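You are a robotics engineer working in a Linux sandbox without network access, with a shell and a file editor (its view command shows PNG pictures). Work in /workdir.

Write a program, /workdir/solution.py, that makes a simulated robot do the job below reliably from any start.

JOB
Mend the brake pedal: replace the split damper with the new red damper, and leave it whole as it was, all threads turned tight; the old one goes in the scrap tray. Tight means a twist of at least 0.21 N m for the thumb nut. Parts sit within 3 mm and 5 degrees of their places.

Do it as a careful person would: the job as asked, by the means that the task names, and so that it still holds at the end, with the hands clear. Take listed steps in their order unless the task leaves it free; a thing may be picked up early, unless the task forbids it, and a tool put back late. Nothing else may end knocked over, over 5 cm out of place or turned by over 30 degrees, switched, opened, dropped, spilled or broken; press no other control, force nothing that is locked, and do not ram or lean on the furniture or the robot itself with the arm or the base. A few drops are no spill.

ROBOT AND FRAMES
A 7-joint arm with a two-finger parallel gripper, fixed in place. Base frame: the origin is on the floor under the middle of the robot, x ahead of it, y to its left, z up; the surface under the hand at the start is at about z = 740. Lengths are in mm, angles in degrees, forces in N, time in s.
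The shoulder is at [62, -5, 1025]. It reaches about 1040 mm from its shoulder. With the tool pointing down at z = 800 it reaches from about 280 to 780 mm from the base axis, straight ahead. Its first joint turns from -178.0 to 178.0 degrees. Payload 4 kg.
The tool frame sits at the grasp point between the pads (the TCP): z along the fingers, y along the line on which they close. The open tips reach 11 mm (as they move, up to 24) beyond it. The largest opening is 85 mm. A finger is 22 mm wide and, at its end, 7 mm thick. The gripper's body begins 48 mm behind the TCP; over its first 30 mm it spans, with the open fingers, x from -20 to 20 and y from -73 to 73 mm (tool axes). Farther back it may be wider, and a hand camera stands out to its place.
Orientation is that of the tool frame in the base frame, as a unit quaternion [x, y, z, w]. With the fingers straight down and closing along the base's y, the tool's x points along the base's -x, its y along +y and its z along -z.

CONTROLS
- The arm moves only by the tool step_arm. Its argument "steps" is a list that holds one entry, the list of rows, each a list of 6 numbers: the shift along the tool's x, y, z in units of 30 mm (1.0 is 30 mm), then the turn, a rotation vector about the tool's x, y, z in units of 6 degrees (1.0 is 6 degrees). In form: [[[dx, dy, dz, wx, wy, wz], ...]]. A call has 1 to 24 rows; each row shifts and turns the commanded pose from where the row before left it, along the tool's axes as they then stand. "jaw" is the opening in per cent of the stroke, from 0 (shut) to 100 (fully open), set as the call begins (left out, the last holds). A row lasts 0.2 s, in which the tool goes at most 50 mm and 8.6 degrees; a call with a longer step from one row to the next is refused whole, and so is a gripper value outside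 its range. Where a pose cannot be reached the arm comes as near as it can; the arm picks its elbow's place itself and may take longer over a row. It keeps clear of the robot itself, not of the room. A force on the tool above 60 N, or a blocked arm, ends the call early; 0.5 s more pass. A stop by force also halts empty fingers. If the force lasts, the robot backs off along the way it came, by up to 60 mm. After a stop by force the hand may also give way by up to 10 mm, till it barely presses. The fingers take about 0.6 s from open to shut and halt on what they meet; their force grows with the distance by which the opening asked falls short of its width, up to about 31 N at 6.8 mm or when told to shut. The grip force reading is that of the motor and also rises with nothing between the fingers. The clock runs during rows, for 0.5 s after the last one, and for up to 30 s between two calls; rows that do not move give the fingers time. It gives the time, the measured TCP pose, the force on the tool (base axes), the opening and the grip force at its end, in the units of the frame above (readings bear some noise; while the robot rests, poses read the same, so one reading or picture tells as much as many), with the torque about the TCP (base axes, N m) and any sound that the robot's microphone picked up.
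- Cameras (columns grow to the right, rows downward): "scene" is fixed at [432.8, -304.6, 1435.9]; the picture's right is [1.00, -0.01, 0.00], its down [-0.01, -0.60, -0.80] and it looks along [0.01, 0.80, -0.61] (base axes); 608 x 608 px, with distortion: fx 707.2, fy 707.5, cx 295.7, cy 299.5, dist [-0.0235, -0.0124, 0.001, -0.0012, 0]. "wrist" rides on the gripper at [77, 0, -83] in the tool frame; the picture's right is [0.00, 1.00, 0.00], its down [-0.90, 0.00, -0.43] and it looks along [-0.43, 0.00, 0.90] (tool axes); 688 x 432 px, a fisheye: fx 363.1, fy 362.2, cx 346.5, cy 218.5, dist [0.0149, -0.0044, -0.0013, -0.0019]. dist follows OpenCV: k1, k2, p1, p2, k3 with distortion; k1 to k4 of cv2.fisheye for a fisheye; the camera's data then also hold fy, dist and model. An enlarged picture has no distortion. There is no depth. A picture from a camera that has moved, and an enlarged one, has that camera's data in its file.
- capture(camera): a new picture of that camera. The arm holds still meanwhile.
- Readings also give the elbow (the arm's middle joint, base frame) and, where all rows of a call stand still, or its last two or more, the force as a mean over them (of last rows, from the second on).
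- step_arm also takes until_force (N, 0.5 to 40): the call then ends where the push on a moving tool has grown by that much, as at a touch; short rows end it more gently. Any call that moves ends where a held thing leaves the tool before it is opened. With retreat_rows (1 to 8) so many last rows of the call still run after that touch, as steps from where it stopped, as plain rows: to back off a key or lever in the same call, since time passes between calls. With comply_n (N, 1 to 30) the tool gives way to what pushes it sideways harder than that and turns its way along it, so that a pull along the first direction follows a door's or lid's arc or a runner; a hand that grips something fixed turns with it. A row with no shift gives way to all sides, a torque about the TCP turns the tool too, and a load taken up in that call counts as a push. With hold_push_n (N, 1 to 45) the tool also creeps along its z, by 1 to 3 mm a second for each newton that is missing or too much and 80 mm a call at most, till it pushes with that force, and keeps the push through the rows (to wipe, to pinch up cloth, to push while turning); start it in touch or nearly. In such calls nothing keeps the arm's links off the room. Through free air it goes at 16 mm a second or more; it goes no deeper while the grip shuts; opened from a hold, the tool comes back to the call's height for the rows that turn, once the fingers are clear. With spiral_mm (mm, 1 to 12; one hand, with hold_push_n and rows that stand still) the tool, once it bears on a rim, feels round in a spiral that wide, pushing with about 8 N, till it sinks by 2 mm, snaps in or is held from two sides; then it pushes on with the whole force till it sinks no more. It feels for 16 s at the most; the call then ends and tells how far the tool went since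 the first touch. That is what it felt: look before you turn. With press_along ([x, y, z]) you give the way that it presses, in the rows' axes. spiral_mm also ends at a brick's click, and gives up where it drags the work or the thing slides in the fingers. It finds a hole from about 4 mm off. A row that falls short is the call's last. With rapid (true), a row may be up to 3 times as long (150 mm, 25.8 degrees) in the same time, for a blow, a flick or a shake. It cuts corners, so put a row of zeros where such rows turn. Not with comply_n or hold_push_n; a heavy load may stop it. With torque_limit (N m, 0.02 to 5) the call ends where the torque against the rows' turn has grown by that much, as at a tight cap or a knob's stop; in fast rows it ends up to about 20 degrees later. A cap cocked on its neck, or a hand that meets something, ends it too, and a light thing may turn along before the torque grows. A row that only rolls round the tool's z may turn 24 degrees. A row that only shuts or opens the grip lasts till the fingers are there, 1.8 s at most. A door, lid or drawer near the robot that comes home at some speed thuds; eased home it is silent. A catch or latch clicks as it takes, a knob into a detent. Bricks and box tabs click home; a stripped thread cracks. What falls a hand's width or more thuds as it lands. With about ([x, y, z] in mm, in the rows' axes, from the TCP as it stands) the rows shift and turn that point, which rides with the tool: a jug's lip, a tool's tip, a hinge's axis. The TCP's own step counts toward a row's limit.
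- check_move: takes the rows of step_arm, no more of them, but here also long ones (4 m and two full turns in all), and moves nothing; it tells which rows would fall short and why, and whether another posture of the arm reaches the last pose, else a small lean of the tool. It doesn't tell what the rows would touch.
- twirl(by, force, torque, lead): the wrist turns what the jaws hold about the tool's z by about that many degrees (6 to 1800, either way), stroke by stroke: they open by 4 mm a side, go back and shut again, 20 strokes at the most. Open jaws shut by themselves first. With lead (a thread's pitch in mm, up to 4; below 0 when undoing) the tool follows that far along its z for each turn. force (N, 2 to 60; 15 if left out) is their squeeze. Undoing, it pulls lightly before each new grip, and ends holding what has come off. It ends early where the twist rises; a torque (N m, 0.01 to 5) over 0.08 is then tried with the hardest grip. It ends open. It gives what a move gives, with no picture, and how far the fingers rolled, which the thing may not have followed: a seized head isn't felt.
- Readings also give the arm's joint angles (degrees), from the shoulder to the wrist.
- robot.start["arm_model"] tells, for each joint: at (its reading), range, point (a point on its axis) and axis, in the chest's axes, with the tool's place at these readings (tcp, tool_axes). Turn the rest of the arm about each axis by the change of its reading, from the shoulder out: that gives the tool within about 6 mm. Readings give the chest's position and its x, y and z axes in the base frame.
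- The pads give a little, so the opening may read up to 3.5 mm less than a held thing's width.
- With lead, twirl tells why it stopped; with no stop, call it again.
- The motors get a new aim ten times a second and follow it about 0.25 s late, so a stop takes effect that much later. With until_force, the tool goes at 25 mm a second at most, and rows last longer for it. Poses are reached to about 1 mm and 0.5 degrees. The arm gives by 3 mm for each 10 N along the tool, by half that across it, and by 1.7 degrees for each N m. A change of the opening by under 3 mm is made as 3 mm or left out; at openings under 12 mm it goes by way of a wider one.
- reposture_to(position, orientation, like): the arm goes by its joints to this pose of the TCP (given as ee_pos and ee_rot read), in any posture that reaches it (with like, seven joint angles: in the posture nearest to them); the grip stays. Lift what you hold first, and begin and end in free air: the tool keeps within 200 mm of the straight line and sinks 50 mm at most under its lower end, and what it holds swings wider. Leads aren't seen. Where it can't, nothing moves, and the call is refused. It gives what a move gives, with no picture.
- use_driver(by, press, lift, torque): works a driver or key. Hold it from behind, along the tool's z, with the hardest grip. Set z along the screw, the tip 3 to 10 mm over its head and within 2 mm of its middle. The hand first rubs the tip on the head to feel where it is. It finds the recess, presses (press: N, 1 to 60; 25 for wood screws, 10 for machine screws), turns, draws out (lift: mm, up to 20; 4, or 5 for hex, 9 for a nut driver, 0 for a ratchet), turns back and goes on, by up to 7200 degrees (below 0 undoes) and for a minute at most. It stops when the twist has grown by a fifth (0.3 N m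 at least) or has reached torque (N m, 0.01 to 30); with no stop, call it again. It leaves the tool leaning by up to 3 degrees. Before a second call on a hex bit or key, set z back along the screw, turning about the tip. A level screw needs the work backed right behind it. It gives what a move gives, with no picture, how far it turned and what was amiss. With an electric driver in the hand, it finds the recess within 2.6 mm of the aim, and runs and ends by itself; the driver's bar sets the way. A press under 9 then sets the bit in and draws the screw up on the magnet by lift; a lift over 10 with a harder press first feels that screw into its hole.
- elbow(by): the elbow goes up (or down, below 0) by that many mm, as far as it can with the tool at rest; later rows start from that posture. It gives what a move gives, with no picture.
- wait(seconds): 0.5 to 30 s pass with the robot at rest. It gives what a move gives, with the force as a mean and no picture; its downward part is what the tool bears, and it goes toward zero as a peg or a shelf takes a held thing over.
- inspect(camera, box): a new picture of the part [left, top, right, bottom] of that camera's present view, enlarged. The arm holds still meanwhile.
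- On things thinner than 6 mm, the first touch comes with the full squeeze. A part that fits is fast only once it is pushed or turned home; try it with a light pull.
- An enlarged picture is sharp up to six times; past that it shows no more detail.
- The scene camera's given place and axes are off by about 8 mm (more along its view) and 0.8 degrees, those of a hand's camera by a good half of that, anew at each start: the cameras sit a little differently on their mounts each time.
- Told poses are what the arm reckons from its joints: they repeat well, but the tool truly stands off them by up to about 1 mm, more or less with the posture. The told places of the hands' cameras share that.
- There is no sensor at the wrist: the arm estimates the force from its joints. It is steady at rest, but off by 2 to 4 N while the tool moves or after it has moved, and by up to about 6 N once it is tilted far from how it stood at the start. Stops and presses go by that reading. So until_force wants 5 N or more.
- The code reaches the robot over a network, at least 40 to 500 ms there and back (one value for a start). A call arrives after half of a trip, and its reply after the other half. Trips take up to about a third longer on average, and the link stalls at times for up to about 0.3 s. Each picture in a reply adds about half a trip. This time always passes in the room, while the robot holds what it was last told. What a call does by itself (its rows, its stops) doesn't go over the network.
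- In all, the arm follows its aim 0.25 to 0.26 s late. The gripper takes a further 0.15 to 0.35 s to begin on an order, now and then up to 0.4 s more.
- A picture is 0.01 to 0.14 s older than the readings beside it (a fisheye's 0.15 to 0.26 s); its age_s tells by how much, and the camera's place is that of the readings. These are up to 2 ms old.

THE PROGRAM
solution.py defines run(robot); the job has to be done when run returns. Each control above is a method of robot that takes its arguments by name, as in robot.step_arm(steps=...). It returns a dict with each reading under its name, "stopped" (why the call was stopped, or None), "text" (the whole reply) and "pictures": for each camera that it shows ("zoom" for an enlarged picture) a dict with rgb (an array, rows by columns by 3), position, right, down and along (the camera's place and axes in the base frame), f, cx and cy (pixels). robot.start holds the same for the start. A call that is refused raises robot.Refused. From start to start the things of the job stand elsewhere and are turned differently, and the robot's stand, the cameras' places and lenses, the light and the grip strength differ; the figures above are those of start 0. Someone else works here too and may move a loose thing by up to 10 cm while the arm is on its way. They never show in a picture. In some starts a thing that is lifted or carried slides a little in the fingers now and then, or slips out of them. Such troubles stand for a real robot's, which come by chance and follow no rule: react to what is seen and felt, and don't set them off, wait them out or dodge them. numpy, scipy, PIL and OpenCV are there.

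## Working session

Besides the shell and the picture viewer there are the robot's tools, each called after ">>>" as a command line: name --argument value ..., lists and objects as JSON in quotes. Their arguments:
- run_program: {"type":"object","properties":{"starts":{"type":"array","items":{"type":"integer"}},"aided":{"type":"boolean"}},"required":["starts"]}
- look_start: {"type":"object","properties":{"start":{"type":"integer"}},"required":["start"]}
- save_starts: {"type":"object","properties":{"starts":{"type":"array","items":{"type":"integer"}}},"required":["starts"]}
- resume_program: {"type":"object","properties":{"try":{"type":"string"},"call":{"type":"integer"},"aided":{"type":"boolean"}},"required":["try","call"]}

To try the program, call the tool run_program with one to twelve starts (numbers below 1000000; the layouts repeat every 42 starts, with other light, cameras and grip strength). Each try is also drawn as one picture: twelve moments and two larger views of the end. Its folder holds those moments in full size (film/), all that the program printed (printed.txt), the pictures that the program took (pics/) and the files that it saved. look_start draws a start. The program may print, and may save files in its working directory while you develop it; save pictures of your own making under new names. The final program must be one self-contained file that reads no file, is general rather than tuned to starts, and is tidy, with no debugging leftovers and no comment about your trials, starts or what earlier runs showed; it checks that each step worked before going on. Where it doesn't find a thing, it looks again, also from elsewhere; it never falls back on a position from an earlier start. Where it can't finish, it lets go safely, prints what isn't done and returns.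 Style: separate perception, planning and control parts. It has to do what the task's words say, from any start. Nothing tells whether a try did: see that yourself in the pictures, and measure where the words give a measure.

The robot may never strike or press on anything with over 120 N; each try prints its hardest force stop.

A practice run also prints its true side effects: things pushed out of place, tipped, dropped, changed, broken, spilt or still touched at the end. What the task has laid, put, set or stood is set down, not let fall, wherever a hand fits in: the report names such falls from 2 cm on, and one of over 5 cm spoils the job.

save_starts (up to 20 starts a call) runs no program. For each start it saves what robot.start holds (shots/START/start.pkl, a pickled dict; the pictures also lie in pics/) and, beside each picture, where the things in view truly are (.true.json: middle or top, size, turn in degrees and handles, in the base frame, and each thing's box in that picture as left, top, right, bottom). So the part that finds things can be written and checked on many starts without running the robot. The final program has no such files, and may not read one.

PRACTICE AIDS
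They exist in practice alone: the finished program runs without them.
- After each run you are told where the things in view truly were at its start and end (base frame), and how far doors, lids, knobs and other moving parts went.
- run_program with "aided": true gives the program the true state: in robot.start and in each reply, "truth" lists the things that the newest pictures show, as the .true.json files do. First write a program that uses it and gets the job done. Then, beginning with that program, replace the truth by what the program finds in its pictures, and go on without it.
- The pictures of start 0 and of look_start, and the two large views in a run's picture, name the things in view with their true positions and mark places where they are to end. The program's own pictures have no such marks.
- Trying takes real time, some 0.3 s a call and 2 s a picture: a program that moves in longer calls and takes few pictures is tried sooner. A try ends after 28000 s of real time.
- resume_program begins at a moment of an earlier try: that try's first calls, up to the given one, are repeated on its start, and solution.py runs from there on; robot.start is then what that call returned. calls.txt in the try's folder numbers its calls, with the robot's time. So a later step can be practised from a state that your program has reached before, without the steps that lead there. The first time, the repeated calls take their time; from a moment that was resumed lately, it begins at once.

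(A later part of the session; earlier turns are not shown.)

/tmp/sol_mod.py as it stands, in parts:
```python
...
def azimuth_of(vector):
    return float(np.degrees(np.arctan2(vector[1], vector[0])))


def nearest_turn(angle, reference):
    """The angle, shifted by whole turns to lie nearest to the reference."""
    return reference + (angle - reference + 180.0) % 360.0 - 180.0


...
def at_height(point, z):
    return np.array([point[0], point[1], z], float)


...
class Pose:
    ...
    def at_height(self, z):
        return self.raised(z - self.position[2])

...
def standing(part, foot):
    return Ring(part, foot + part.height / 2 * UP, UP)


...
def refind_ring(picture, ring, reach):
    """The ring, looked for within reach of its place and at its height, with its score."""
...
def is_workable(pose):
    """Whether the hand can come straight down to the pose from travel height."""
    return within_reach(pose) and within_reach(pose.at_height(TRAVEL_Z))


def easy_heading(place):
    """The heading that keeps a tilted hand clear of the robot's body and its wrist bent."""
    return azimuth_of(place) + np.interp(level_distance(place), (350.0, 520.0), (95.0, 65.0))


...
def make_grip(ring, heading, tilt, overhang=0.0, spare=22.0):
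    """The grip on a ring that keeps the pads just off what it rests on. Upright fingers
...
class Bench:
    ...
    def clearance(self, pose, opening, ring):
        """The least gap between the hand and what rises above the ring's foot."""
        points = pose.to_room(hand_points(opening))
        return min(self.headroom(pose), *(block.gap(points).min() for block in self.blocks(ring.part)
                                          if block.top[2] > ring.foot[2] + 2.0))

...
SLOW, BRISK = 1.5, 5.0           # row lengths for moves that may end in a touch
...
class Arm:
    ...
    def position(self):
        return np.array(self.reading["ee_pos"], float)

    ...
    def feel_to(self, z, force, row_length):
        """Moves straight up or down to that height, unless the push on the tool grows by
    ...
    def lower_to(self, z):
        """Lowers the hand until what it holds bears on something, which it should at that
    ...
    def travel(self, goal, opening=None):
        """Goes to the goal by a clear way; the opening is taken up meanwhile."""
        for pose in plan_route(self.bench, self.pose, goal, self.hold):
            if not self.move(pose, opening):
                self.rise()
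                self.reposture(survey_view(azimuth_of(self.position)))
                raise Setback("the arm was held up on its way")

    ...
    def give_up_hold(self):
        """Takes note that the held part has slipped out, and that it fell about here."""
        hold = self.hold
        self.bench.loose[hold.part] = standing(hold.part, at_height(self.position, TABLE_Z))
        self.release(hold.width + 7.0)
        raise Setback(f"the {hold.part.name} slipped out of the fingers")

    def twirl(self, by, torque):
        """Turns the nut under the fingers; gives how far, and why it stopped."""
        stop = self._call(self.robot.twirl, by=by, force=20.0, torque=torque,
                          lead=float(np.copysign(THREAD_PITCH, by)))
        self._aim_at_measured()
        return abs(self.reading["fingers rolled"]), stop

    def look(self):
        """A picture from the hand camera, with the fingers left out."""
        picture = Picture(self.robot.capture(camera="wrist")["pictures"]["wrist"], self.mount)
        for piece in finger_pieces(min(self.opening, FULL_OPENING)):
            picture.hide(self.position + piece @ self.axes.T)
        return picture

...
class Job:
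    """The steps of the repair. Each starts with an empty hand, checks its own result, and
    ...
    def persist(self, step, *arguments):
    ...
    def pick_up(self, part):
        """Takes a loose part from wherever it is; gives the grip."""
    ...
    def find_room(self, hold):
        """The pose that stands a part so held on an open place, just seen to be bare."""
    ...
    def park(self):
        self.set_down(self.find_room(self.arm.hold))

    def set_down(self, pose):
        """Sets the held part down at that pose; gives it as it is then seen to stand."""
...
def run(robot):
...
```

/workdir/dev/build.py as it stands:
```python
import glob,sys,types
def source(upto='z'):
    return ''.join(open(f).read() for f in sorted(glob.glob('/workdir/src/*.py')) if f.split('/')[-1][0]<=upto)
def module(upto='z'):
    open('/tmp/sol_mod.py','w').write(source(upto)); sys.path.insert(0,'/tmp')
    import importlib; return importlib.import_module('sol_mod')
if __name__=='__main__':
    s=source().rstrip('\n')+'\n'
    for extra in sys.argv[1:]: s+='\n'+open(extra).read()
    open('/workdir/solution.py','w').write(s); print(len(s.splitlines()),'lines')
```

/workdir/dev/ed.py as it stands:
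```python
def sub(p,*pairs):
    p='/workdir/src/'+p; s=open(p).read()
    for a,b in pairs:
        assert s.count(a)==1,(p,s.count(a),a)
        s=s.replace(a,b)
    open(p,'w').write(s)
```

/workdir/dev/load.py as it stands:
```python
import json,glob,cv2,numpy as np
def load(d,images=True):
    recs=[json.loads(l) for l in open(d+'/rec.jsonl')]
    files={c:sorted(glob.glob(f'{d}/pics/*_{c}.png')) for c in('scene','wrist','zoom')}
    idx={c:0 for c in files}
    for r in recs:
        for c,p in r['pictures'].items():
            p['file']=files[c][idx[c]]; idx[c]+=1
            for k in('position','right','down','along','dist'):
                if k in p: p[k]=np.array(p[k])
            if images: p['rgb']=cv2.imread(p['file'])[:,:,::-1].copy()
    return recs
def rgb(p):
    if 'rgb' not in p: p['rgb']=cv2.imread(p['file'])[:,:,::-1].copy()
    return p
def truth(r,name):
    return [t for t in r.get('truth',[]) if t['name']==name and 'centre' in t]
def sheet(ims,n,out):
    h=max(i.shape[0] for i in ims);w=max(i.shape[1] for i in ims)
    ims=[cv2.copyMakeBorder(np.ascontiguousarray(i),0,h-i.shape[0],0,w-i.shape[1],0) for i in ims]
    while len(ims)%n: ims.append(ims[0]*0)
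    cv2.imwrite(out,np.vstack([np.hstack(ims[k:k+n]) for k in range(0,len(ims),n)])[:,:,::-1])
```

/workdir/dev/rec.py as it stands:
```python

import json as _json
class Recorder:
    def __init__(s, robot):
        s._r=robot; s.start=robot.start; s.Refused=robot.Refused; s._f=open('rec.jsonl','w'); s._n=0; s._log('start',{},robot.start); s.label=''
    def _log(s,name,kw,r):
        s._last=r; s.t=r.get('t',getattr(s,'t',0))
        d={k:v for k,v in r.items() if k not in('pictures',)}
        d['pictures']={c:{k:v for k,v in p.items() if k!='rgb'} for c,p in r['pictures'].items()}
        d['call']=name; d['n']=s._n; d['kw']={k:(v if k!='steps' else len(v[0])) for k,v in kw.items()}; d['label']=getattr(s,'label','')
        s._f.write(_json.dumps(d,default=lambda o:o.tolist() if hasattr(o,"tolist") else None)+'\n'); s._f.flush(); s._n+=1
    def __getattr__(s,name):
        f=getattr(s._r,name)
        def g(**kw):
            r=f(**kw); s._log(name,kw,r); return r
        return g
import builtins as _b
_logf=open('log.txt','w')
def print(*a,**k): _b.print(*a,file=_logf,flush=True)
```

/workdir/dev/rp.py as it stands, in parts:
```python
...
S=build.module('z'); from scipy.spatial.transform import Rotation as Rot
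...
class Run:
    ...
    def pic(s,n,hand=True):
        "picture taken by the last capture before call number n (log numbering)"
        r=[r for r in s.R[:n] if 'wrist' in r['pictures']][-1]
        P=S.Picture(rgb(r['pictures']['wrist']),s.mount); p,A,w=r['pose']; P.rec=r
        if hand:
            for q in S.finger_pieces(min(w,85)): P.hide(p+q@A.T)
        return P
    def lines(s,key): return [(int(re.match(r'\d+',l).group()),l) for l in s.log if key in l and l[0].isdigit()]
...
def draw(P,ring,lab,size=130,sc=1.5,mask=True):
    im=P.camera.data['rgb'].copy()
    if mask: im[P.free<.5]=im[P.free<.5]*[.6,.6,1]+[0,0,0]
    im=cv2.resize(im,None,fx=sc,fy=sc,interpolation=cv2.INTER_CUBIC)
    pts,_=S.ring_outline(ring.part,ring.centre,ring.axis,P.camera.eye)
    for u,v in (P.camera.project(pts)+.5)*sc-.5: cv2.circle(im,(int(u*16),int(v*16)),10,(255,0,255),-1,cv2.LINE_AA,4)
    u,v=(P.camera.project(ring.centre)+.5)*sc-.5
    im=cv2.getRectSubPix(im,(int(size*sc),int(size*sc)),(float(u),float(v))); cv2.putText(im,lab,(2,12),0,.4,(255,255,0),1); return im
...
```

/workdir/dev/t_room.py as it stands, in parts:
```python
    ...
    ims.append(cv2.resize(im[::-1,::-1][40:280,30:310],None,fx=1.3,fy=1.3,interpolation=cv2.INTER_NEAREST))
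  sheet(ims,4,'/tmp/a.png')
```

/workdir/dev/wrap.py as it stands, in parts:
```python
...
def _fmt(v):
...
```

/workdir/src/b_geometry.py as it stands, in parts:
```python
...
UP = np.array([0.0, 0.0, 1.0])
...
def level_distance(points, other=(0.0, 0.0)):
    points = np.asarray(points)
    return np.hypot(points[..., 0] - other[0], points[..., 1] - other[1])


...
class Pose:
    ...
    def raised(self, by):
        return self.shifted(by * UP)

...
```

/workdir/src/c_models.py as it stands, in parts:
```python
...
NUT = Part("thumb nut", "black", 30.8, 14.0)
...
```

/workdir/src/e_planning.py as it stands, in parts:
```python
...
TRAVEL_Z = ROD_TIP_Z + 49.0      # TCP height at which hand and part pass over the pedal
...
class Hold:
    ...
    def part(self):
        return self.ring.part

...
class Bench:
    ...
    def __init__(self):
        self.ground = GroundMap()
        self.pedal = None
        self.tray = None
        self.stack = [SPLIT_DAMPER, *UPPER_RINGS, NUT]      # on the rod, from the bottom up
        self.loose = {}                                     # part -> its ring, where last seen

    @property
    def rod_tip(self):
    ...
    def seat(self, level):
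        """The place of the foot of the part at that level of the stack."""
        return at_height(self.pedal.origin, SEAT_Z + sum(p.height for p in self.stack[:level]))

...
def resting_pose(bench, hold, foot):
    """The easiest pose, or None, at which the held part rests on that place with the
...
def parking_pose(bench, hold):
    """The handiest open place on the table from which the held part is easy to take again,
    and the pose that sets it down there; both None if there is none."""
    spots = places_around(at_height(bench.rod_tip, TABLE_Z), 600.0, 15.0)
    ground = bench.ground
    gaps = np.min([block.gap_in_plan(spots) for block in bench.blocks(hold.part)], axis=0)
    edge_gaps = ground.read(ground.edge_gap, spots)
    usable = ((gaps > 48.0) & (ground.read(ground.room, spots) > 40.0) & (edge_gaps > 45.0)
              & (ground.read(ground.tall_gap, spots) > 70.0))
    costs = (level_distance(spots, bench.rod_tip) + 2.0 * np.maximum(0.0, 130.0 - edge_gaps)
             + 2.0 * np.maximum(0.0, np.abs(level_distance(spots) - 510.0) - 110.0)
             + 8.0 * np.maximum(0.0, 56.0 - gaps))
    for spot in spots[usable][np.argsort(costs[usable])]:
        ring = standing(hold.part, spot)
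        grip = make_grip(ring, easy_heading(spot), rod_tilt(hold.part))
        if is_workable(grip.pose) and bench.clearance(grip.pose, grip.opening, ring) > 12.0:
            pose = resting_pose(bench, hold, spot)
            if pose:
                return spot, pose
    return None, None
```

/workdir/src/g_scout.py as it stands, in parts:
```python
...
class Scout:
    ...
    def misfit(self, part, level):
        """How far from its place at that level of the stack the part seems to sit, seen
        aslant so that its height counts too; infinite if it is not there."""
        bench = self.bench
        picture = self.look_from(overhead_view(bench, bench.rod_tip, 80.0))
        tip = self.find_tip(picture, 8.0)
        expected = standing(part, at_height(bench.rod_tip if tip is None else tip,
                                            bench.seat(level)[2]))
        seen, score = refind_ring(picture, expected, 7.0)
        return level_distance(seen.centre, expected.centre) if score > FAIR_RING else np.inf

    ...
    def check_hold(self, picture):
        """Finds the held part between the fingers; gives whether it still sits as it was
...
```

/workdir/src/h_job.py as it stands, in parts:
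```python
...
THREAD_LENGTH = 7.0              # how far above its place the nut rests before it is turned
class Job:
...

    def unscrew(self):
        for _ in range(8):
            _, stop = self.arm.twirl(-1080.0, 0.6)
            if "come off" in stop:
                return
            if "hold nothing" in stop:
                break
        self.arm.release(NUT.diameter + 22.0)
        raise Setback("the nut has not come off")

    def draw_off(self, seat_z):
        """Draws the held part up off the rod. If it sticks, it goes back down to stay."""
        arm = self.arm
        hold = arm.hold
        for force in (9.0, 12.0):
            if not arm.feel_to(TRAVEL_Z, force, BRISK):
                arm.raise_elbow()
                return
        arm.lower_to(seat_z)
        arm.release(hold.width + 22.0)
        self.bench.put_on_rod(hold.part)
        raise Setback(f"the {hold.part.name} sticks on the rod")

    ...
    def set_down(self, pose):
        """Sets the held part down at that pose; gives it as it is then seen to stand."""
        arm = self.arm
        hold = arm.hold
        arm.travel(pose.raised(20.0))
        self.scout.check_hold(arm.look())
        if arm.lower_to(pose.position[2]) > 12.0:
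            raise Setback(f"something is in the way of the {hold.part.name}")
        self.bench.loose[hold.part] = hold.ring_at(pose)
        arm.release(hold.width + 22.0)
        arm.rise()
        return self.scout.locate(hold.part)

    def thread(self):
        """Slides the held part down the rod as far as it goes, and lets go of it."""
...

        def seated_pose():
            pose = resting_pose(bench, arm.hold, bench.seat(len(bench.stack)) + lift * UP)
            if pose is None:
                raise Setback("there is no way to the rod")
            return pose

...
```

```bash
cd /workdir && cat dev/rp.py && cat mp.py && grep -h "find_held" runs/031_*/log.txt | awk '{print $NF}' | tr -d ')' | sort -n | head -30 | tr '\n' ' '
```

```text
import sys,glob,time,re; sys.path.insert(0,'/workdir/dev')
from load import *; import build
S=build.module('z'); from scipy.spatial.transform import Rotation as Rot
np.set_printoptions(precision=2,suppress=True,linewidth=200)
class Run:
    def __init__(s,d):
        s.d=d=d if '/' in d else 'runs/'+d; s.R=load(d,False); last=s.R[0]
        for r in s.R:
            if 'ee_pos' in r: last=r
            r['pose']=(np.array(last['ee_pos']),Rot.from_quat(last['ee_rot']).as_matrix(),last['gripper_width'])
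        s.log=open(d+'/log.txt').read().splitlines()
        m=[l for l in s.log if 'calibrate_mount' in l]
        s.mount=np.array(eval(m[-1].split('->')[1])[0]) if m else np.zeros(6)
    def pic(s,n,hand=True):
        "picture taken by the last capture before call number n (log numbering)"
        r=[r for r in s.R[:n] if 'wrist' in r['pictures']][-1]
        P=S.Picture(rgb(r['pictures']['wrist']),s.mount); p,A,w=r['pose']; P.rec=r
        if hand:
            for q in S.finger_pieces(min(w,85)): P.hide(p+q@A.T)
        return P
    def lines(s,key): return [(int(re.match(r'\d+',l).group()),l) for l in s.log if key in l and l[0].isdigit()]
PARTS={p.name:p for p in (S.NUT,S.RED_DAMPER,S.SPLIT_DAMPER,*S.UPPER_RINGS)}
def rings(l):
    out=[]
    for m in re.finditer('('+'|'.join(PARTS)+r')(\[[^\]]*\])( LYING (-?\d+))?',l):
        out.append(S.Ring(PARTS[m[1]],np.array(eval(m[2])),S.direction(float(m[4])) if m[4] else S.UP))
    return out
def draw(P,ring,lab,size=130,sc=1.5,mask=True):
    im=P.camera.data['rgb'].copy()
    if mask: im[P.free<.5]=im[P.free<.5]*[.6,.6,1]+[0,0,0]
    im=cv2.resize(im,None,fx=sc,fy=sc,interpolation=cv2.INTER_CUBIC)
    pts,_=S.ring_outline(ring.part,ring.centre,ring.axis,P.camera.eye)
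    for u,v in (P.camera.project(pts)+.5)*sc-.5: cv2.circle(im,(int(u*16),int(v*16)),10,(255,0,255),-1,cv2.LINE_AA,4)
    u,v=(P.camera.project(ring.centre)+.5)*sc-.5
    im=cv2.getRectSubPix(im,(int(size*sc),int(size*sc)),(float(u),float(v))); cv2.putText(im,lab,(2,12),0,.4,(255,255,0),1); return im
def drawtip(P,tip,lab,size=36,sc=5):
    im=cv2.resize(P.camera.data['rgb'],None,fx=sc,fy=sc,interpolation=cv2.INTER_CUBIC)
    for u,v in (P.camera.project(tip+S.circle(S.ROD_TIP_RADIUS,16))+.5)*sc-.5: cv2.circle(im,(int(u*16),int(v*16)),14,(255,0,255),-1,cv2.LINE_AA,4)
    u,v=(P.camera.project(tip)+.5)*sc-.5
    im=cv2.getRectSubPix(im,(int(size*sc),int(size*sc)),(float(u),float(v))); cv2.putText(im,lab,(2,12),0,.4,(255,255,0),1); return im
import sys,cv2,numpy as np
# mp.py out ncols height files...
out=sys.argv[1];n=int(sys.argv[2]);H=int(sys.argv[3]);ims=[]
for f in sys.argv[4:]:
    im=cv2.imread(f); s=H/im.shape[0]
    im=cv2.resize(im,None,fx=s,fy=s,interpolation=cv2.INTER_AREA if s<1 else cv2.INTER_CUBIC)
    cv2.putText(im,f.split('/')[-1][:-4],(3,14),0,0.5,(0,255,255),1); ims.append(im)
w=max(i.shape[1] for i in ims);h=max(i.shape[0] for i in ims)
ims=[cv2.copyMakeBorder(i,0,h-i.shape[0],0,w-i.shape[1],0) for i in ims]
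while len(ims)%n: ims.append(ims[0]*0)
cv2.imwrite(out,np.vstack([np.hstack(ims[k:k+n]) for k in range(0,len(ims),n)]))
0.36 0.40 0.40 0.40 0.41 0.41 0.41 0.41 0.42 0.43 0.43 0.57 0.57 0.58 0.58 0.60 0.60 0.60 0.63 0.63 0.64 0.64 0.64 0.64 0.64 0.65 0.65 0.65 0.66 0.66 
```

```bash
cd /workdir && python - <<'E'
import cv2,numpy as np,glob
def crop(f,lab):
    im=cv2.imread(f)[150:432,200:490]; im=cv2.resize(im,None,fx=1.5,fy=1.5,interpolation=cv2.INTER_CUBIC); cv2.putText(im,lab,(3,14),0,.5,(0,255,255),1); return im
a=[crop('runs/031_start40/pics/112_wrist.png','40: at park'),crop('runs/031_start40/pics/117_wrist.png','40: up')]
import subprocess
print(subprocess.run("grep -n 'find_held' runs/031_start34/log.txt | head -4; ls runs/031_start34/pics | grep wrist.png | tr '\n' ' '",shell=True,capture_output=True,text=True).stdout)
import sys; sys.path.insert(0,'dev')
from rp import *
R=Run('031_start34'); n=[n for n,l in R.lines('find_held') if 'spring' in l][0]
P=R.pic(n); im=cv2.cvtColor(P.camera.data['rgb'],cv2.COLOR_RGB2BGR); cv2.imwrite('/tmp/n.png',im); a.append(crop('/tmp/n.png','34: normal'))
cv2.imwrite('/tmp/a.png',np.hstack(a))
E
```

```text
80:61    find_held  -> (thumb nut[295.5, 445.9, 766.7], 0.68) 
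105:81    find_held  -> (brass collar[236.8, 489.4, 765.5], 0.84) 
130:101    find_held  -> (coil spring[433.1, 474.6, 776.3], 0.70) 
155:121    find_held  -> (upper spacer[462.4, 385.5, 763.9], 0.85) 
000_wrist.png 005_wrist.png 007_wrist.png 010_wrist.png 012_wrist.png 015_wrist.png 017_wrist.png 020_wrist.png 024_wrist.png 028_wrist.png 031_wrist.png 035_wrist.png 038_wrist.png 042_wrist.png 045_wrist.png 049_wrist.png 052_wrist.png 054_wrist.png 057_wrist.png 074_wrist.png 081_wrist.png 083_wrist.png 085_wrist.png 096_wrist.png 103_wrist.png 105_wrist.png 107_wrist.png 118_wrist.png 125_wrist.png 127_wrist.png 129_wrist.png 140_wrist.png 146_wrist.png 148_wrist.png 151_wrist.png 161_wrist.png 168_wrist.png 170_wrist.png 172_wrist.png 183_wrist.png 190_wrist.png 193_wrist.png 195_wrist.png 208_wrist.png 214_wrist.png 216_wrist.png 219_wrist.png 227_wrist.png 232_wrist.png 239_wrist.png 242_wrist.png 246_wrist.png 253_wrist.png 265_wrist.png 268_wrist.png 271_wrist.png 279_wrist.png 284_wrist.png 293_wrist.png 296_wrist.png 299_wrist.png 306_wrist.png 318_wrist.png 321_wrist.png 324_wrist.png 331_wrist.png 343_wrist.png 346_wrist.png 349_wrist.png 357_wrist.png 368_wrist.png 371_wrist.png 374_wrist.png 381_wrist.png 391_wrist.png 395_wrist.png 398_wrist.png 414_wrist.png 417_wrist.png 419_wrist.png 
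```

View /tmp/a.png

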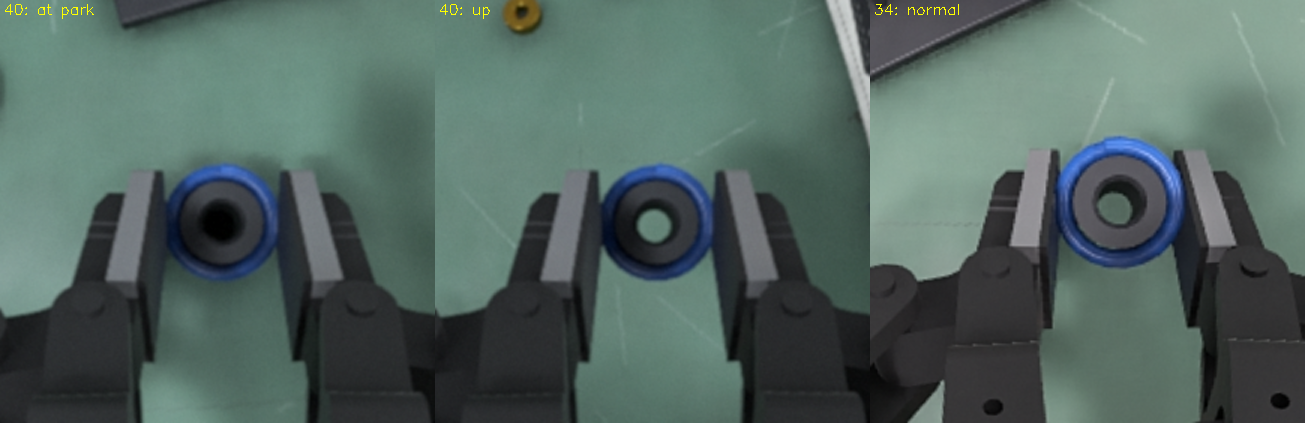

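```bash
cd /workdir && n=$(grep -n "does not sit" runs/031_start28/log.txt | cut -d: -f1) && sed -n "$((n-32)),$((n+3))p" runs/031_start28/log.txt | grep -v "ROUTE" | sed 's/| pos/|/; s/ q \[.*//' | cut -c1-160; grep -h "misfit" runs/03[01]_*/log.txt | grep -v "^[0-9]* *>" | grep -i "nut" | awk -F'->' '{print $2}' | awk '{print $1}' | sort -n | tr '\n' ' '
```

```text
353     travel P[279.1, 574.4, 950.0] sw68 t0, None -> None | [279.5, 574.1, 949.7] w 31.1 gf 37.0 F [0, 0, 2]
355     find_rod_tip  -> [252.21, 604.15, 901.0] 
355     find_held  -> (thumb nut[279.6, 574.2, 931.5], 0.75) 
355     trim_mount thumb nut[279.6, 574.2, 931.5] -> None 
355    check_hold  -> True 
356    travel P[252.2, 604.2, 950.0] sw64 t0 -> None | [251.6, 604.2, 949.6] w 31.1 gf 36.4 F [1, 0, 3]
358    feel_to 922.17, 7.00, 1.50 -> False | [251.6, 604.6, 921.9] w 31.1 gf 36.7 F [1, 0, 4]
359     feel_to 916.17, 6.00, 1.50 -> True | [251.3, 604.5, 920.2] w 30.7 gf 36.6 F [0, 0, 4]
359    lower_to 920.17 -> 0.03 | [251.3, 604.5, 920.2] w 30.7 gf 36.6 F [0, 0, 4]
363    travel P[309.9, 540.9, 950.0] sw72 t40, 85.00 -> None | [309.6, 540.3, 950.0] w 84.7 gf 0.1 F [-1, 1, 1]
365    find_rod_tip  -> None 
365   misfit thumb nut, 6 -> 7.12 
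365  > take_off thumb nut t=887
365   > sight_rod  t=887
366     travel P[252.2, 604.1, 950.0] sw65 t0, 52.80 -> None | [251.8, 604.3, 949.9] w 52.9 gf 0.0 F [2, 2, 2]
368     find_rod_tip  -> None 
369     travel P[256.0, 600.0, 950.0] sw65 t40, 52.80 -> None | [256.4, 600.0, 950.9] w 52.9 gf 0.0 F [0, 4, 0]
371     find_rod_tip  -> [252.13, 603.92, 901.0] 
372    travel P[252.1, 603.9, 950.0] sw65 t0, 52.80 -> None | [251.7, 603.6, 950.1] w 52.9 gf 0.0 F [1, 0, 2]
373    feel_to 913.17, 7.00, 5.00 -> False | [252.6, 604.4, 912.8] w 52.9 gf 0.1 F [1, 2, 2]
374    twirl -1080.00, 0.60 -> (36.00, the twist at the wrist rose to the torque asked for) | [251.4, 603.1, 913.2] w 45.5 gf 0.0 F [1, 2, 0]
375    twirl -1080.00, 0.60 -> (52.00, the twist at the wrist rose to the torque asked for) | [251.8, 603.4, 913.3] w 46.2 gf 0.1 F [2, 1, 1]
376    twirl -1080.00, 0.60 -> (52.00, the twist at the wrist rose to the torque asked for) | [252.0, 603.4, 912.8] w 45.5 gf 0.1 F [1, 1, 2]
377    twirl -1080.00, 0.60 -> (52.00, the twist at the wrist rose to the torque asked for) | [253.3, 603.5, 912.6] w 45.1 gf 0.1 F [2, 2, 0]
378    twirl -1080.00, 0.60 -> (53.00, the twist at the wrist rose to the torque asked for) | [254.2, 603.2, 912.5] w 45.5 gf 0.0 F [-1, 2, 2]
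379    twirl -1080.00, 0.60 -> (53.00, the twist at the wrist rose to the torque asked for) | [255.8, 602.9, 912.3] w 46.2 gf 0.1 F [1, -1, 0]
380    twirl -1080.00, 0.60 -> (52.00, the twist at the wrist rose to the torque asked for) | [257.5, 602.9, 912.8] w 45.1 gf 0.1 F [1, 2, 1]
381    twirl -1080.00, 0.60 -> (130.00, it has come off its thread and is still held) | [254.4, 607.8, 917.6] w 31.4 gf 35.4 F [1, 1, 0]
383    grip  -> True | [254.4, 607.8, 917.5] w 31.4 gf 35.7 F [1, 1, 0]
384    feel_to 950.00, 9.00, 5.00 -> False | [254.4, 607.8, 950.8] w 31.4 gf 35.9 F [1, 2, 0]
Trying again: the thumb nut does not sit in its place.
385> find_room  t=1038
385  parking_pose  -> ([207.13, 513.92, 740.0], P[207.1, 513.9, 765.2] sw65 t0) 
3.01 3.46 3.60 3.84 3.92 3.93 4.00 4.09 4.15 4.24 4.29 4.32 4.41 4.41 4.47 4.52 4.58 4.59 4.79 4.87 5.26 5.57 7.12 
```

```bash
cd /workdir && python - <<'E'
import sys; sys.path.insert(0,'dev')
from rp import *
rows=[]
for run in ['031_start28','031_start34','031_start27']:
    R=Run(run)
    for n,l in R.lines('misfit'):
        if 'nut' in l and '->' in l:
            P=R.pic(n); 
            tip=[np.array(eval(x.split('->')[1])) for m,x in R.lines('find_rod_tip') if m<=n and 'None' not in x][-1]
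            exp=S.standing(S.NUT,S.at_height(tip,888))
            seen,sc=S.refind_ring(P,exp,7.0)
            hi=S.standing(S.NUT,S.at_height(tip,895))
            seen2,sc2=S.refind_ring(P,hi,7.0)
            print(run,n,l[:50],seen.centre-exp.centre,sc,seen2.centre-hi.centre,sc2)
            rows.append(draw(P,hi,f'{run[4:]} {n}',size=110,sc=3,mask=False))
cv2.imwrite('/tmp/a.png',cv2.cvtColor(np.hstack(rows),cv2.COLOR_RGB2BGR))
E
sed -n '/^385/,$p' runs/031_start28/log.txt | grep "twirl\|misfit\|lower_to\|nut_is" | sed 's/ q \[.*//' | cut -c1-170
```

```text
031_start28 365 365   misfit thumb nut, 6 -> 7.12  [-4.9   1.82  0.  ] 0.4529564299912268 [-1.18 -0.32  0.  ] 0.5508529261293426
031_start28 421 421   misfit thumb nut, 6 -> 3.93  [-4.06  0.96  0.  ] 0.4589545745043507 [-0.99 -0.62  0.  ] 0.5466441000876964
031_start34 361 361   misfit thumb nut, 6 -> 4.09  [-1.42  3.67  0.  ] 0.472379501421757 [-0.43 -0.1   0.  ] 0.6060742497147713
031_start27 384 384   misfit thumb nut, 6 -> 5.26  [-4.34  3.06  0.  ] 0.4916264534949853 [-1.66 -0.05  0.  ] 0.5336925368964651
393  lower_to 765.17 -> -0.67 | pos [207.1, 514.1, 764.5] w 31.4 gf 35.7 F [1, 1, 3]
415    lower_to 920.17 -> 0.33 | pos [251.7, 604.0, 920.5] w 30.7 gf 36.5 F [1, 3, 3]
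421   misfit thumb nut, 6 -> 3.93 
430  twirl 1080.00, 0.35 -> (960.00, ) | pos [251.9, 603.3, 915.8] w 45.5 gf 0.0 F [2, 1, 2]
431  twirl 1080.00, 0.35 -> (710.00, ) | pos [252.2, 603.2, 913.2] w 45.5 gf 0.0 F [1, 1, 1]
432  twirl 1080.00, 0.35 -> (476.00, the twist at the wrist rose to the torque asked for) | pos [253.1, 603.7, 910.6] w 45.5 gf 0.1 F [1, 1, 0]
433  twirl 1080.00, 0.35 -> (15.00, the twist at the wrist rose to the torque asked for) | pos [252.6, 603.5, 910.8] w 47.7 gf 0.1 F [1, 0, 2]
440  nut_is_down  -> True 
```

View /tmp/a.png

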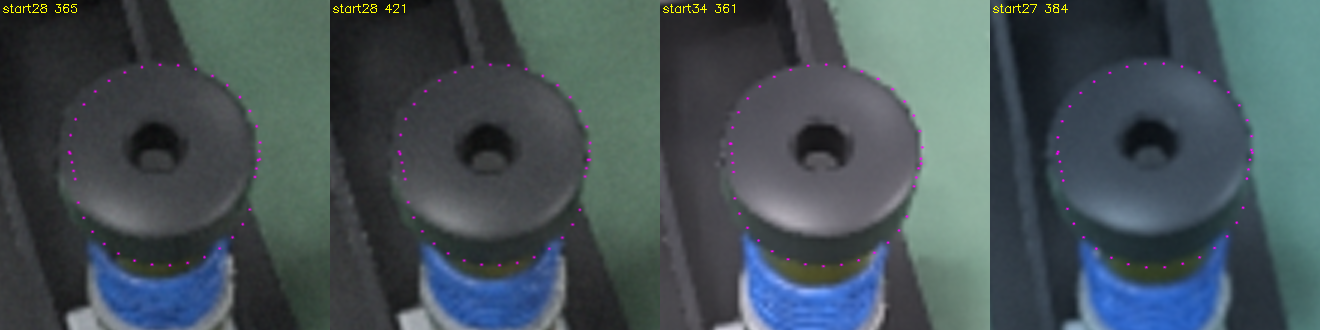

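```bash
cd /workdir && grep -h "twirl -1080" runs/0[23]*/log.txt | sed 's/.*-> (//; s/) |.*//' | awk -F', ' '{print $2}' | sort | uniq -c; echo; grep -c "twirl -1080.*rose" runs/0[23]*/log.txt | grep -v ":0"; echo; grep -h "Trying again" runs/02[4679]*/log.txt runs/03*/log.txt | sort | uniq -c | sort -rn; grep -n "THREAD_" src/*.py; grep -n "twirl" runs/031_start34/log.txt | cut -c1-150; cat dev/drop.py
```

```text
     87 
     44 it has come off its thread and is still held
      7 the twist at the wrist rose to the torque asked for

runs/031_start28/log.txt:7

      7 Trying again: something is in the way of the coil spring.
      7 Trying again: a move was refused (it found no way there; nothing moved).
      5 Trying again: there is no way to the red damper.
      5 Trying again: the split damper slipped out of the fingers.
      3 Trying again: the upper spacer slipped out of the fingers.
      3 Trying again: the fingers did not close on the yellow damper.
      3 Trying again: the fingers did not close on the red damper.
      3 Trying again: the fingers did not close on the lower spacer.
      2 Trying again: the yellow damper slipped out of the fingers.
      2 Trying again: the red damper slipped out of the fingers.
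      2 Trying again: the red damper did not go down the rod.
      2 Trying again: the lower spacer slipped out of the fingers.
      2 Trying again: the lower spacer has shifted in the fingers.
      2 Trying again: the coil spring slipped out of the fingers.
      2 Trying again: the coil spring has to be stood in the open first.
      1 Trying again: the upper spacer has shifted in the fingers.
      1 Trying again: the thumb nut does not sit in its place.
      1 Trying again: the fingers did not close on the thumb nut.
      1 Trying again: the fingers did not close on the brass collar.
src/c_models.py:38:THREAD_PITCH = 1.25
src/f_control.py:203:                          lead=float(np.copysign(THREAD_PITCH, by)))
src/h_job.py:7:THREAD_LENGTH = 7.0              # how far above its place the nut rests before it is turned
src/h_job.py:50:                    and self.scout.misfit(part, len(bench.stack)) < THREAD_LENGTH):
src/h_job.py:91:        if misfit > (THREAD_LENGTH if part is NUT else 4.0):
src/h_job.py:98:        self.reach_down_rod(NUT, lift=THREAD_LENGTH - 1.0)
src/h_job.py:232:        lift = THREAD_LENGTH if part is NUT else 0.0
72:51   twirl -1080.00, 0.60 -> (840.00, ) | pos [327.8, 550.3, 916.4] w 47.7 gf 0.0 F [0, 0, 1] q [47, 54, -44, 57, 36, 80, 160]
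73:52   twirl -1080.00, 0.60 -> (720.00, ) | pos [327.4, 549.5, 919.1] w 47.7 gf 0.0 F [0, -1, 1] q [46, 54, -46, 57, 36, 81, 160]
74:53   twirl -1080.00, 0.60 -> (720.00, it has come off its thread and is still held) | pos [328.1, 550.0, 927.1] w 30.9 gf 36.8 F [2, 0, 2] q [47, 5
453:370  twirl 1080.00, 0.35 -> (960.00, ) | pos [327.9, 549.7, 916.8] w 45.6 gf 0.1 F [0, -1, 0] q [76, 49, 29, 59, -22, 77, -167]
454:371  twirl 1080.00, 0.35 -> (710.00, ) | pos [328.0, 549.8, 914.4] w 45.6 gf 0.1 F [-1, -1, 1] q [74, 49, 25, 59, -20, 77, -158]
455:372  twirl 1080.00, 0.35 -> (476.00, the twist at the wrist rose to the torque asked for) | pos [328.0, 549.4, 913.9] w 45.6 gf 0.1 F [0, -2, 1] q
456:373  twirl 1080.00, 0.35 -> (1.00, the twist at the wrist rose to the torque asked for) | pos [328.3, 549.5, 913.8] w 47.7 gf 0.1 F [2, -1, 1] q [
# ---- development only: lets carried parts fall now and then, to exercise the recovery
_follow0=Arm._follow; _D={'rng':None,'done':set()}
def _follow(self,path,**o):
    if _D['rng'] is None: _D['rng']=np.random.default_rng(int(abs(self.robot.start['ee_pos'][0])*10)+DROP_SEED)
    h=self.hold
    if h and len(path)>4 and len(path)<=24 and 'until_force' not in o and h.part not in _D['done'] and len(_D['done'])<DROP_MAX and _D['rng'].random()<DROP_P:
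        _D['done'].add(h.part); k=int(_D['rng'].integers(1,len(path)-2))
        self._call(self.robot.step_arm,steps=[[self._row_to(p) for p in path[:k]]])
        self._call(self.robot.step_arm,steps=[[self._row_to(p) for p in path[k:k+3]]],jaw=jaw_setting(h.width+10))
        print('INJECTED DROP',h.part.name,self.position)
        self._aim_at_measured(); self.give_up_hold()
    return _follow0(self,path,**o)
Arm._follow=_follow
DROP_SEED,DROP_MAX,DROP_P=0,4,0.07
```

```bash
cd /workdir && cat src/c_models.py && cat dev/wrap.py && cat dev/ed.py
```

```text
# ======================================================================================
# Models of the things and of the hand
# ======================================================================================

TABLE_Z = 740.0
PLATE_Z = TABLE_Z + 9.0          # top of the pedal's base plate
SEAT_Z = TABLE_Z + 46.0          # where the lowest ring rests
ROD_TIP_Z = TABLE_Z + 161.0
TRAY_FLOOR_Z = TABLE_Z + 4.0
TRAY_RIM_Z = TABLE_Z + 25.0
TALL_Z = TABLE_Z + 270.0         # height assumed for unknown things on the table
ROD_RADIUS, ROD_CHAMFER = 4.0, 1.0
BORE_RADIUS = 4.5


@dataclass(frozen=True, eq=False)
class Part:
    """One of the rings that belong on the pedal's rod."""
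    name: str
    colour: str
    diameter: float
    height: float
    rubber: bool = False

    @property
    def radius(self):
        return self.diameter / 2


SPLIT_DAMPER = Part("split damper", "brown", 27.5, 20.0, rubber=True)
RED_DAMPER = Part("red damper", "red", 27.5, 20.0, rubber=True)
UPPER_RINGS = (Part("lower spacer", "silver", 31.5, 9.0),
               Part("yellow damper", "yellow", 27.5, 20.0, rubber=True),
               Part("upper spacer", "silver", 31.5, 9.0),
               Part("coil spring", "blue", 27.5, 32.0),
               Part("brass collar", "yellow", 23.8, 12.0))
NUT = Part("thumb nut", "black", 30.8, 14.0)
THREAD_PITCH = 1.25


@dataclass(frozen=True, eq=False)
class Ring:
    """A part at a place."""
    part: Part
    centre: np.ndarray
    axis: np.ndarray

    @property
    def upright(self):
        return abs(self.axis[2]) > 0.7

    @property
    def half_height(self):
        return self.part.height / 2 if self.upright else self.part.radius

    @property
    def foot(self):
        return self.centre - self.half_height * UP

    @property
    def top(self):
        return self.centre + self.half_height * UP

    def block(self):
        if self.upright:
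            return Block(self.top, 0.0, 0.0, 0.0, self.part.radius)
        return Block(self.top, azimuth_of(self.axis), self.part.height / 2, self.part.radius)


def standing(part, foot):
    return Ring(part, foot + part.height / 2 * UP, UP)


@dataclass(frozen=True, eq=False)
class Block:
    """A solid that reaches from its level top down to the table. Its ground plan is a
    rectangle, widened all round by the rounding."""
    top: np.ndarray
    turn: float
    half_length: float
    half_width: float
    rounding: float = 0.0

    def gap_in_plan(self, points):
        beyond = (np.abs(turned(points - self.top, -self.turn)[..., :2])
                  - (self.half_length, self.half_width))
        return (np.linalg.norm(np.maximum(beyond, 0), axis=-1)
                + np.minimum(beyond.max(axis=-1), 0) - self.rounding)

    def gap(self, points):
        return np.maximum(self.gap_in_plan(points), points[..., 2] - self.top[2])

    def corners(self):
        length, width = self.half_length + self.rounding, self.half_width + self.rounding
        return self.top + turned(lattice((-length, length), (-width, width),
                                         (TABLE_Z - self.top[2], 0.0)), self.turn)


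@dataclass(frozen=True, eq=False)
class Placement:
    """Where the pedal or the tray stands: its origin, at z = 0, and its turn."""
    origin: np.ndarray
    turn: float

    def to_room(self, points):
        return self.origin + turned(points, self.turn)

    def block(self, x_from, x_to, y_from, y_to, top_z):
        top = self.to_room([(x_from + x_to) / 2, (y_from + y_to) / 2, top_z])
        return Block(top, self.turn, (x_to - x_from) / 2, (y_to - y_from) / 2)


# Boxes as (x from, x to, y from, y to, top z). The pedal's origin is its rod, and its
# lever lies toward -x; the tray's origin is its middle.
PEDAL_PLATE = (-196, 60, -44, 44, PLATE_Z)
PEDAL_LEVER = ((-200, -150, -14, 14, TABLE_Z + 100), (-278, -195, -32, 32, TABLE_Z + 150))
PEDAL_BOXES = (PEDAL_PLATE, *PEDAL_LEVER,
               (-188, 34, 24, 28, TABLE_Z + 31), (-188, 34, -28, -24, TABLE_Z + 31),
               (-178, -105, 24, 28, TABLE_Z + 56), (-178, -105, -28, -24, TABLE_Z + 56),
               (-18, 18, -24, 24, SEAT_Z), (-152, -132, -24, 24, TABLE_Z + 52))
TRAY_BODY = (-65, 65, -55, 55, TRAY_RIM_Z)
TRAY_BOXES = ((-65, 65, -55, 55, TRAY_FLOOR_Z),
              (-65, 65, 49, 55, TRAY_RIM_Z), (-65, 65, -55, -49, TRAY_RIM_Z),
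              (59, 65, -55, 55, TRAY_RIM_Z), (-65, -59, -55, 55, TRAY_RIM_Z))

CAMERA_IN_TOOL = np.array([77.0, 0.0, -83.0])
WRIST_IN_TOOL = np.array([0.0, 0.0, -309.5])
PAD_HALF_WIDTH = 11.0
FULL_OPENING = 85.0


def fingertip_reach(opening):
    """How far the fingertips reach beyond the TCP; they swing forward as they close."""
    link, pivot_offset, shut_reach = 57.15, 5.0, 24.3
    return shut_reach - link + np.sqrt(link ** 2 - (opening / 2 - pivot_offset) ** 2)


def finger_pieces(opening):
    """Surface points of the fingers' convex pieces, in the tool frame."""
    inner, tip = opening / 2, fingertip_reach(opening)
    sections = ((PAD_HALF_WIDTH, [(inner, tip), (inner + 7, tip), (inner + 9, tip - 18),
                                  (inner + 17, tip - 37), (inner, tip - 37)]),
                (15.0, [(inner + 2, tip - 37), (inner + 18, tip - 37), (inner + 32, tip - 47),
                        (inner + 32, tip - 56), (inner + 2, tip - 56)]),
                (20.0, [(inner, tip - 48), (inner + 16, tip - 48), (inner + 32, tip - 58),
                        (70, -76), (40, -95), (0, -95), (0, -50)]))
    pieces = []
    for half_width, corners in sections:
        edge = np.concatenate([np.linspace(a, b, 5, endpoint=False)
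                               for a, b in zip(corners, corners[1:] + corners[:1])])
        for side in (-1, 1):
            pieces.append(np.array([(x, side * y, z) for y, z in edge
                                    for x in np.linspace(-half_width, half_width, 5)]))
    return pieces


@cache
def hand_points(opening):
    """Surface points of the fingers, the hand's body, its cameras and the wrist."""
    wrist = [circle(45.0, 12) + z * UP for z in np.arange(-100.0, -360.0, -25.0)]
    camera = lattice((55, 80, 102), (-20, 0, 20), (-82, -118))
    sensor = lattice((40, 80), (-45, 0, 45), (-140, -170))
    plug = lattice((-54, -31), (-17, 17), (-84, -121))
    return np.concatenate(finger_pieces(opening) + wrist + [camera, sensor, plug])


# ---- development wrapper: logs what the program measures
import time as _time
def _fmt(v):
    if isinstance(v,Part): return v.name
    if isinstance(v,Ring): return '%s%s%s'%(v.part.name,np.round(v.centre,1).tolist(),'' if v.upright else ' LYING %d'%azimuth_of(v.axis))
    if isinstance(v,Pose): return 'P%s sw%d t%d'%(np.round(v.position,1).tolist(),v.swing,v.tilt)
    if isinstance(v,Grip): return 'Grip(%s o%.0f)'%(_fmt(v.pose),v.opening)
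    if isinstance(v,Placement): return 'Pl%s %.1f'%(np.round(v.origin[:2],1).tolist(),v.turn)
    if isinstance(v,(float,np.floating)): return '%.2f'%v
    if isinstance(v,np.ndarray): return str(np.round(v,2).tolist()) if v.size<10 else 'arr'
    if isinstance(v,(tuple,list)): return '('+', '.join(_fmt(x) for x in v[:8])+')'
    if isinstance(v,(str,bool,int,np.bool_)) or v is None: return str(v)[:90]
    return '_'
_S={'rob':None,'depth':0}
def _trace(owner,name,before=False,args=True):
    f=owner[name] if isinstance(owner,dict) else getattr(owner,name)
    def g(*a,**k):
        rob=_S['rob']; txt=', '.join(t for t in map(_fmt,a) if t!='_') if args else ''
        if before: print('%d'%rob._n+' '*_S['depth']+'>',name,txt,'t=%.0f'%rob.t); rob.label=name+' '+txt
        _S['depth']+=1
        try: r=f(*a,**k)
        finally: _S['depth']-=1
        if not before:
            extra=''
            if a and isinstance(a[0],Arm): R=a[0].reading; extra='| pos %s w %.1f gf %.1f F %s q %s'%(np.round(R['ee_pos'],1).tolist(),R['gripper_width'],R['grasp_force'],np.round(R['ft_force']).astype(int).tolist(),np.round(R['joint angles']).astype(int).tolist())
            print('%d'%rob._n+' '*_S['depth'],name,txt,'->',_fmt(r),extra)
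        return r
    if isinstance(owner,dict): owner[name]=g
    else: setattr(owner,name,g)
for _n in ('put_aside','scrap_old_damper','fit','screw_nut_on','take_off','pick_up','find_room','set_down','thread','let_go'): _trace(Job,_n,True)
for _n in ('survey','calibrate','locate','locate_tray','sight_rod','review'): _trace(Scout,_n,True,_n=='locate')
for _n in ("trim_mount","misfit","check_hold",'is_bare','find','nut_is_down'): _trace(Scout,_n)
for _n in ('feel_to','lower_to','grip','twirl','reposture','travel'): _trace(Arm,_n)
for _n in ('find_pedal','find_tray','find_rod_tip',"find_held",'plan_grip','parking_pose'): _trace(globals(),_n,args=_n=='refind_ring')
_trace(globals(),'calibrate_mount',args=False)
_route=plan_route
def plan_route(b,s,g,h):
    r=_route(b,s,g,h)
    if len(r)>3 or h: print('   ROUTE',_fmt(r))
    return r
_run=run
def run(robot):
    rob=Recorder(robot); _S['rob']=rob
    try: _run(rob)
    except Exception:
        import traceback; print(traceback.format_exc()); _b.print(traceback.format_exc()[-600:])
    _logf.flush()
    for l in open('log.txt'):
        if l.startswith(('Trying','Stopping','Not done','The brake')): _b.print(l.strip())
def sub(p,*pairs):
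    p='/workdir/src/'+p; s=open(p).read()
    for a,b in pairs:
        assert s.count(a)==1,(p,s.count(a),a)
        s=s.replace(a,b)
    open(p,'w').write(s)
```

```bash
cd /workdir && python - <<'E'
import sys; sys.path.insert(0,'dev')
from ed import sub
sub('c_models.py',("THREAD_PITCH = 1.25\n","THREAD_PITCH = 1.25\nTHREAD_LENGTH = 7.0              # how far above its place the nut rests before it is turned\n"),
 ("""        return self.diameter / 2

""","""        return self.diameter / 2

    @property
    def rest(self):
        \"\"\"How far above its place it comes to rest when it is merely put on the rod.\"\"\"
        return THREAD_LENGTH if self is NUT else 0.0

"""))
sub('g_scout.py',("""        expected = standing(part, at_height(bench.rod_tip if tip is None else tip,
                                            bench.seat(level)[2]))""","""        expected = standing(part, at_height(bench.rod_tip if tip is None else tip,
                                            bench.seat(level)[2] + part.rest))"""),
 ("""How far from its place at that level of the stack the part seems to sit, seen
        aslant so that its height counts too; infinite if it is not there.""","""How far from its resting place at that level of the stack the part seems to sit,
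        seen aslant so that its height counts too; infinite if it is not there."""))
sub('h_job.py',("THREAD_LENGTH = 7.0              # how far above its place the nut rests before it is turned\n",""),
 ("and self.scout.misfit(part, len(bench.stack)) < THREAD_LENGTH):","and self.scout.misfit(part, len(bench.stack)) < 7.0):"),
 ("        if misfit > (THREAD_LENGTH if part is NUT else 4.0):","        if misfit > 4.0 + part.rest:"),
 ("""        lift = THREAD_LENGTH if part is NUT else 0.0

        def seated_pose():
            pose = resting_pose(bench, arm.hold, bench.seat(len(bench.stack)) + lift * UP)""","""
        def seated_pose():
            pose = resting_pose(bench, arm.hold, bench.seat(len(bench.stack)) + part.rest * UP)"""),
 ("""    def unscrew(self):
        for _ in range(8):
            _, stop = self.arm.twirl(-1080.0, 0.6)
            if "come off" in stop:
                return
""","""    def unscrew(self):
        \"\"\"Turns the nut back until it is free, or stands at the end of its thread.\"\"\"
        for _ in range(8):
            _, stop = self.arm.twirl(-1080.0, 0.6)
            if "come off" in stop or "rose to the torque" in stop:
                return
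"""),
 ("""        hold = arm.hold
        for force in (9.0, 12.0):
            if not arm.feel_to(TRAVEL_Z, force, BRISK):""","""        hold = arm.hold
        room_to_slide = max(0.0, hold.part.height - 20.0)
        for force in (9.0, 12.0):
            if not arm.feel_to(TRAVEL_Z + room_to_slide, force, BRISK):"""),
 ("""        \"\"\"Sets the held part down at that pose; gives it as it is then seen to stand.\"\"\"
        arm = self.arm
        hold = arm.hold
        arm.travel(pose.raised(20.0))
        self.scout.check_hold(arm.look())
        if arm.lower_to(pose.position[2]) > 12.0:
            raise Setback""","""        \"\"\"Sets the held part down at that pose; gives it as it is then seen to stand. A part
        that has slid in the fingers touches down early, by nearly its height at most.\"\"\"
        arm = self.arm
        hold = arm.hold
        arm.travel(pose.raised(max(20.0, hold.part.height)))
        self.scout.check_hold(arm.look())
        if arm.lower_to(pose.position[2]) > max(12.0, hold.part.height - 2.0):
            self.bench.snags.append(pose.position)
            raise Setback"""))
sub('e_planning.py',("""        self.loose = {}                                     # part -> its ring, where last seen
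""","""        self.loose = {}                                     # part -> its ring, where last seen
        self.snags = []                                     # where setting down has failed
"""),
 ("""             + 8.0 * np.maximum(0.0, 56.0 - gaps))
""","""             + 8.0 * np.maximum(0.0, 56.0 - gaps)
             + sum(500.0 * (level_distance(spots, snag) < 80.0) for snag in bench.snags))
"""))
E
python - <<'E'
import pickle
for s in (0,1,2,3,40,41):
    d=pickle.load(open(f'/workdir/shots/{s}/start.pkl','rb')); print(s,d['ee_pos'])
E
sed -n 1,120p src/b_geometry.py | grep -n "class Pose" -A60
```

```text
0 [381.7, 256.2, 1100.7]
1 [345.8, 148.0, 1134.8]
2 [479.4, 255.7, 1086.1]
3 [-31.5, 440.3, 1045.6]
40 [394.7, 217.7, 1130.2]
41 [435.3, 149.5, 1063.8]
67:class Pose:
68-    """A tool pose with level jaws. The swing is the heading, counted from the direction
69-    away from the robot; it is not wrapped, so it tells which way round to turn."""
70-    position: np.ndarray
71-    swing: float
72-    tilt: float
73-
74-    @property
75-    def heading(self):
76-        return azimuth_of(self.position) + self.swing
77-
78-    @cached_property
79-    def axes(self):
80-        return tool_axes(self.heading, self.tilt)
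81-
82-    def to_room(self, tool_points):
83-        return self.position + tool_points @ self.axes.T
84-
85-    def shifted(self, shift):
86-        """The same orientation at another position."""
87-        return pose_at(self.position + shift, self.heading, self.tilt, self.swing)
88-
89-    def raised(self, by):
90-        return self.shifted(by * UP)
91-
92-    def at_height(self, z):
93-        return self.raised(z - self.position[2])
94-
95-    def at_least(self, z):
96-        return self if self.position[2] > z - 1.0 else self.at_height(z)
97-
98-    def toward(self, other, share):
99-        """A pose part of the way to the other, on an arc round the robot."""
100-        def polar(pose):
101-            return np.array([level_distance(pose.position), azimuth_of(pose.position),
102-                             pose.position[2], pose.swing, pose.tilt])
103-        radius, azimuth, z, swing, tilt = polar(self) + share * (polar(other) - polar(self))
104-        return Pose(radius * direction(azimuth) + z * UP, swing, tilt)
105-
106-
107-def pose_at(position, heading, tilt, near_swing=0.0):
108-    return Pose(position, nearest_turn(heading - azimuth_of(position), near_swing), tilt)
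109-
110-
111-def pose_placing(tool_point, place, heading, tilt):
112-    """The pose that brings a point given in the tool frame to a place in the room."""
113-    return pose_at(place - tool_axes(heading, tilt) @ tool_point, heading, tilt)
114-
115-
```

```bash
cd /workdir && cat > dev/nut.py <<'E'
# ---- development only: nut turned over; nut let go on the rod
_mend0=Job.mend; _plan0=plan_grip; _draw0=Job.draw_off
def _flip(job):
    global plan_grip
    def first(bench,ring):
        g=make_grip(ring,easy_heading(ring.centre),50.0); return replace(g,hold=replace(g.hold,resting_tilt=-40.0))
    plan_grip=first; job.pick_up(NUT)
    pose=job.find_room(job.arm.hold); h2=pose.heading; print('FLIP lying',_fmt(job.set_down(pose)),h2)
    def second(bench,ring):
        h=nearest_turn(azimuth_of(ring.axis),h2)
        if abs(h-h2)>90: h=nearest_turn(azimuth_of(ring.axis)+180,h2)
        gs=[make_grip(ring,h,50.0),make_grip(ring,h+180,-40.0)]
        gs=[(bench.clearance(g.pose,g.opening,ring),g) for g in gs if is_workable(g.pose)]; print('FLIP options',[c for c,g in gs])
        return max(gs,key=lambda x:x[0])[1] if gs and max(c for c,g in gs)>3 else None
    plan_grip=second
    try: job.pick_up(NUT)
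    finally: plan_grip=_plan0
    job.park()
def _mend(self):
    x=self.arm.robot.start['ee_pos'][0]
    mode={381.7:'flip',345.8:8.0,479.4:20.0,-31.5:'flip'}.get(round(x,1))
    if mode is None: return _mend0(self)
    self.persist(self.scout.survey)
    if mode!='flip':
        def once(s,seat_z):
            Job.draw_off=_draw0; s.arm.feel_to(seat_z+mode-7,9.0,BRISK); print('INJECTED'); s.arm.give_up_hold()
        Job.draw_off=once
    self.persist(self.put_aside,NUT)
    if mode=='flip': _flip(self)
    self.persist(self.screw_nut_on)
Job.mend=_mend
E
python dev/build.py dev/rec.py dev/wrap.py dev/nut.py && python -c "import solution"
```

```text
1995 lines
```

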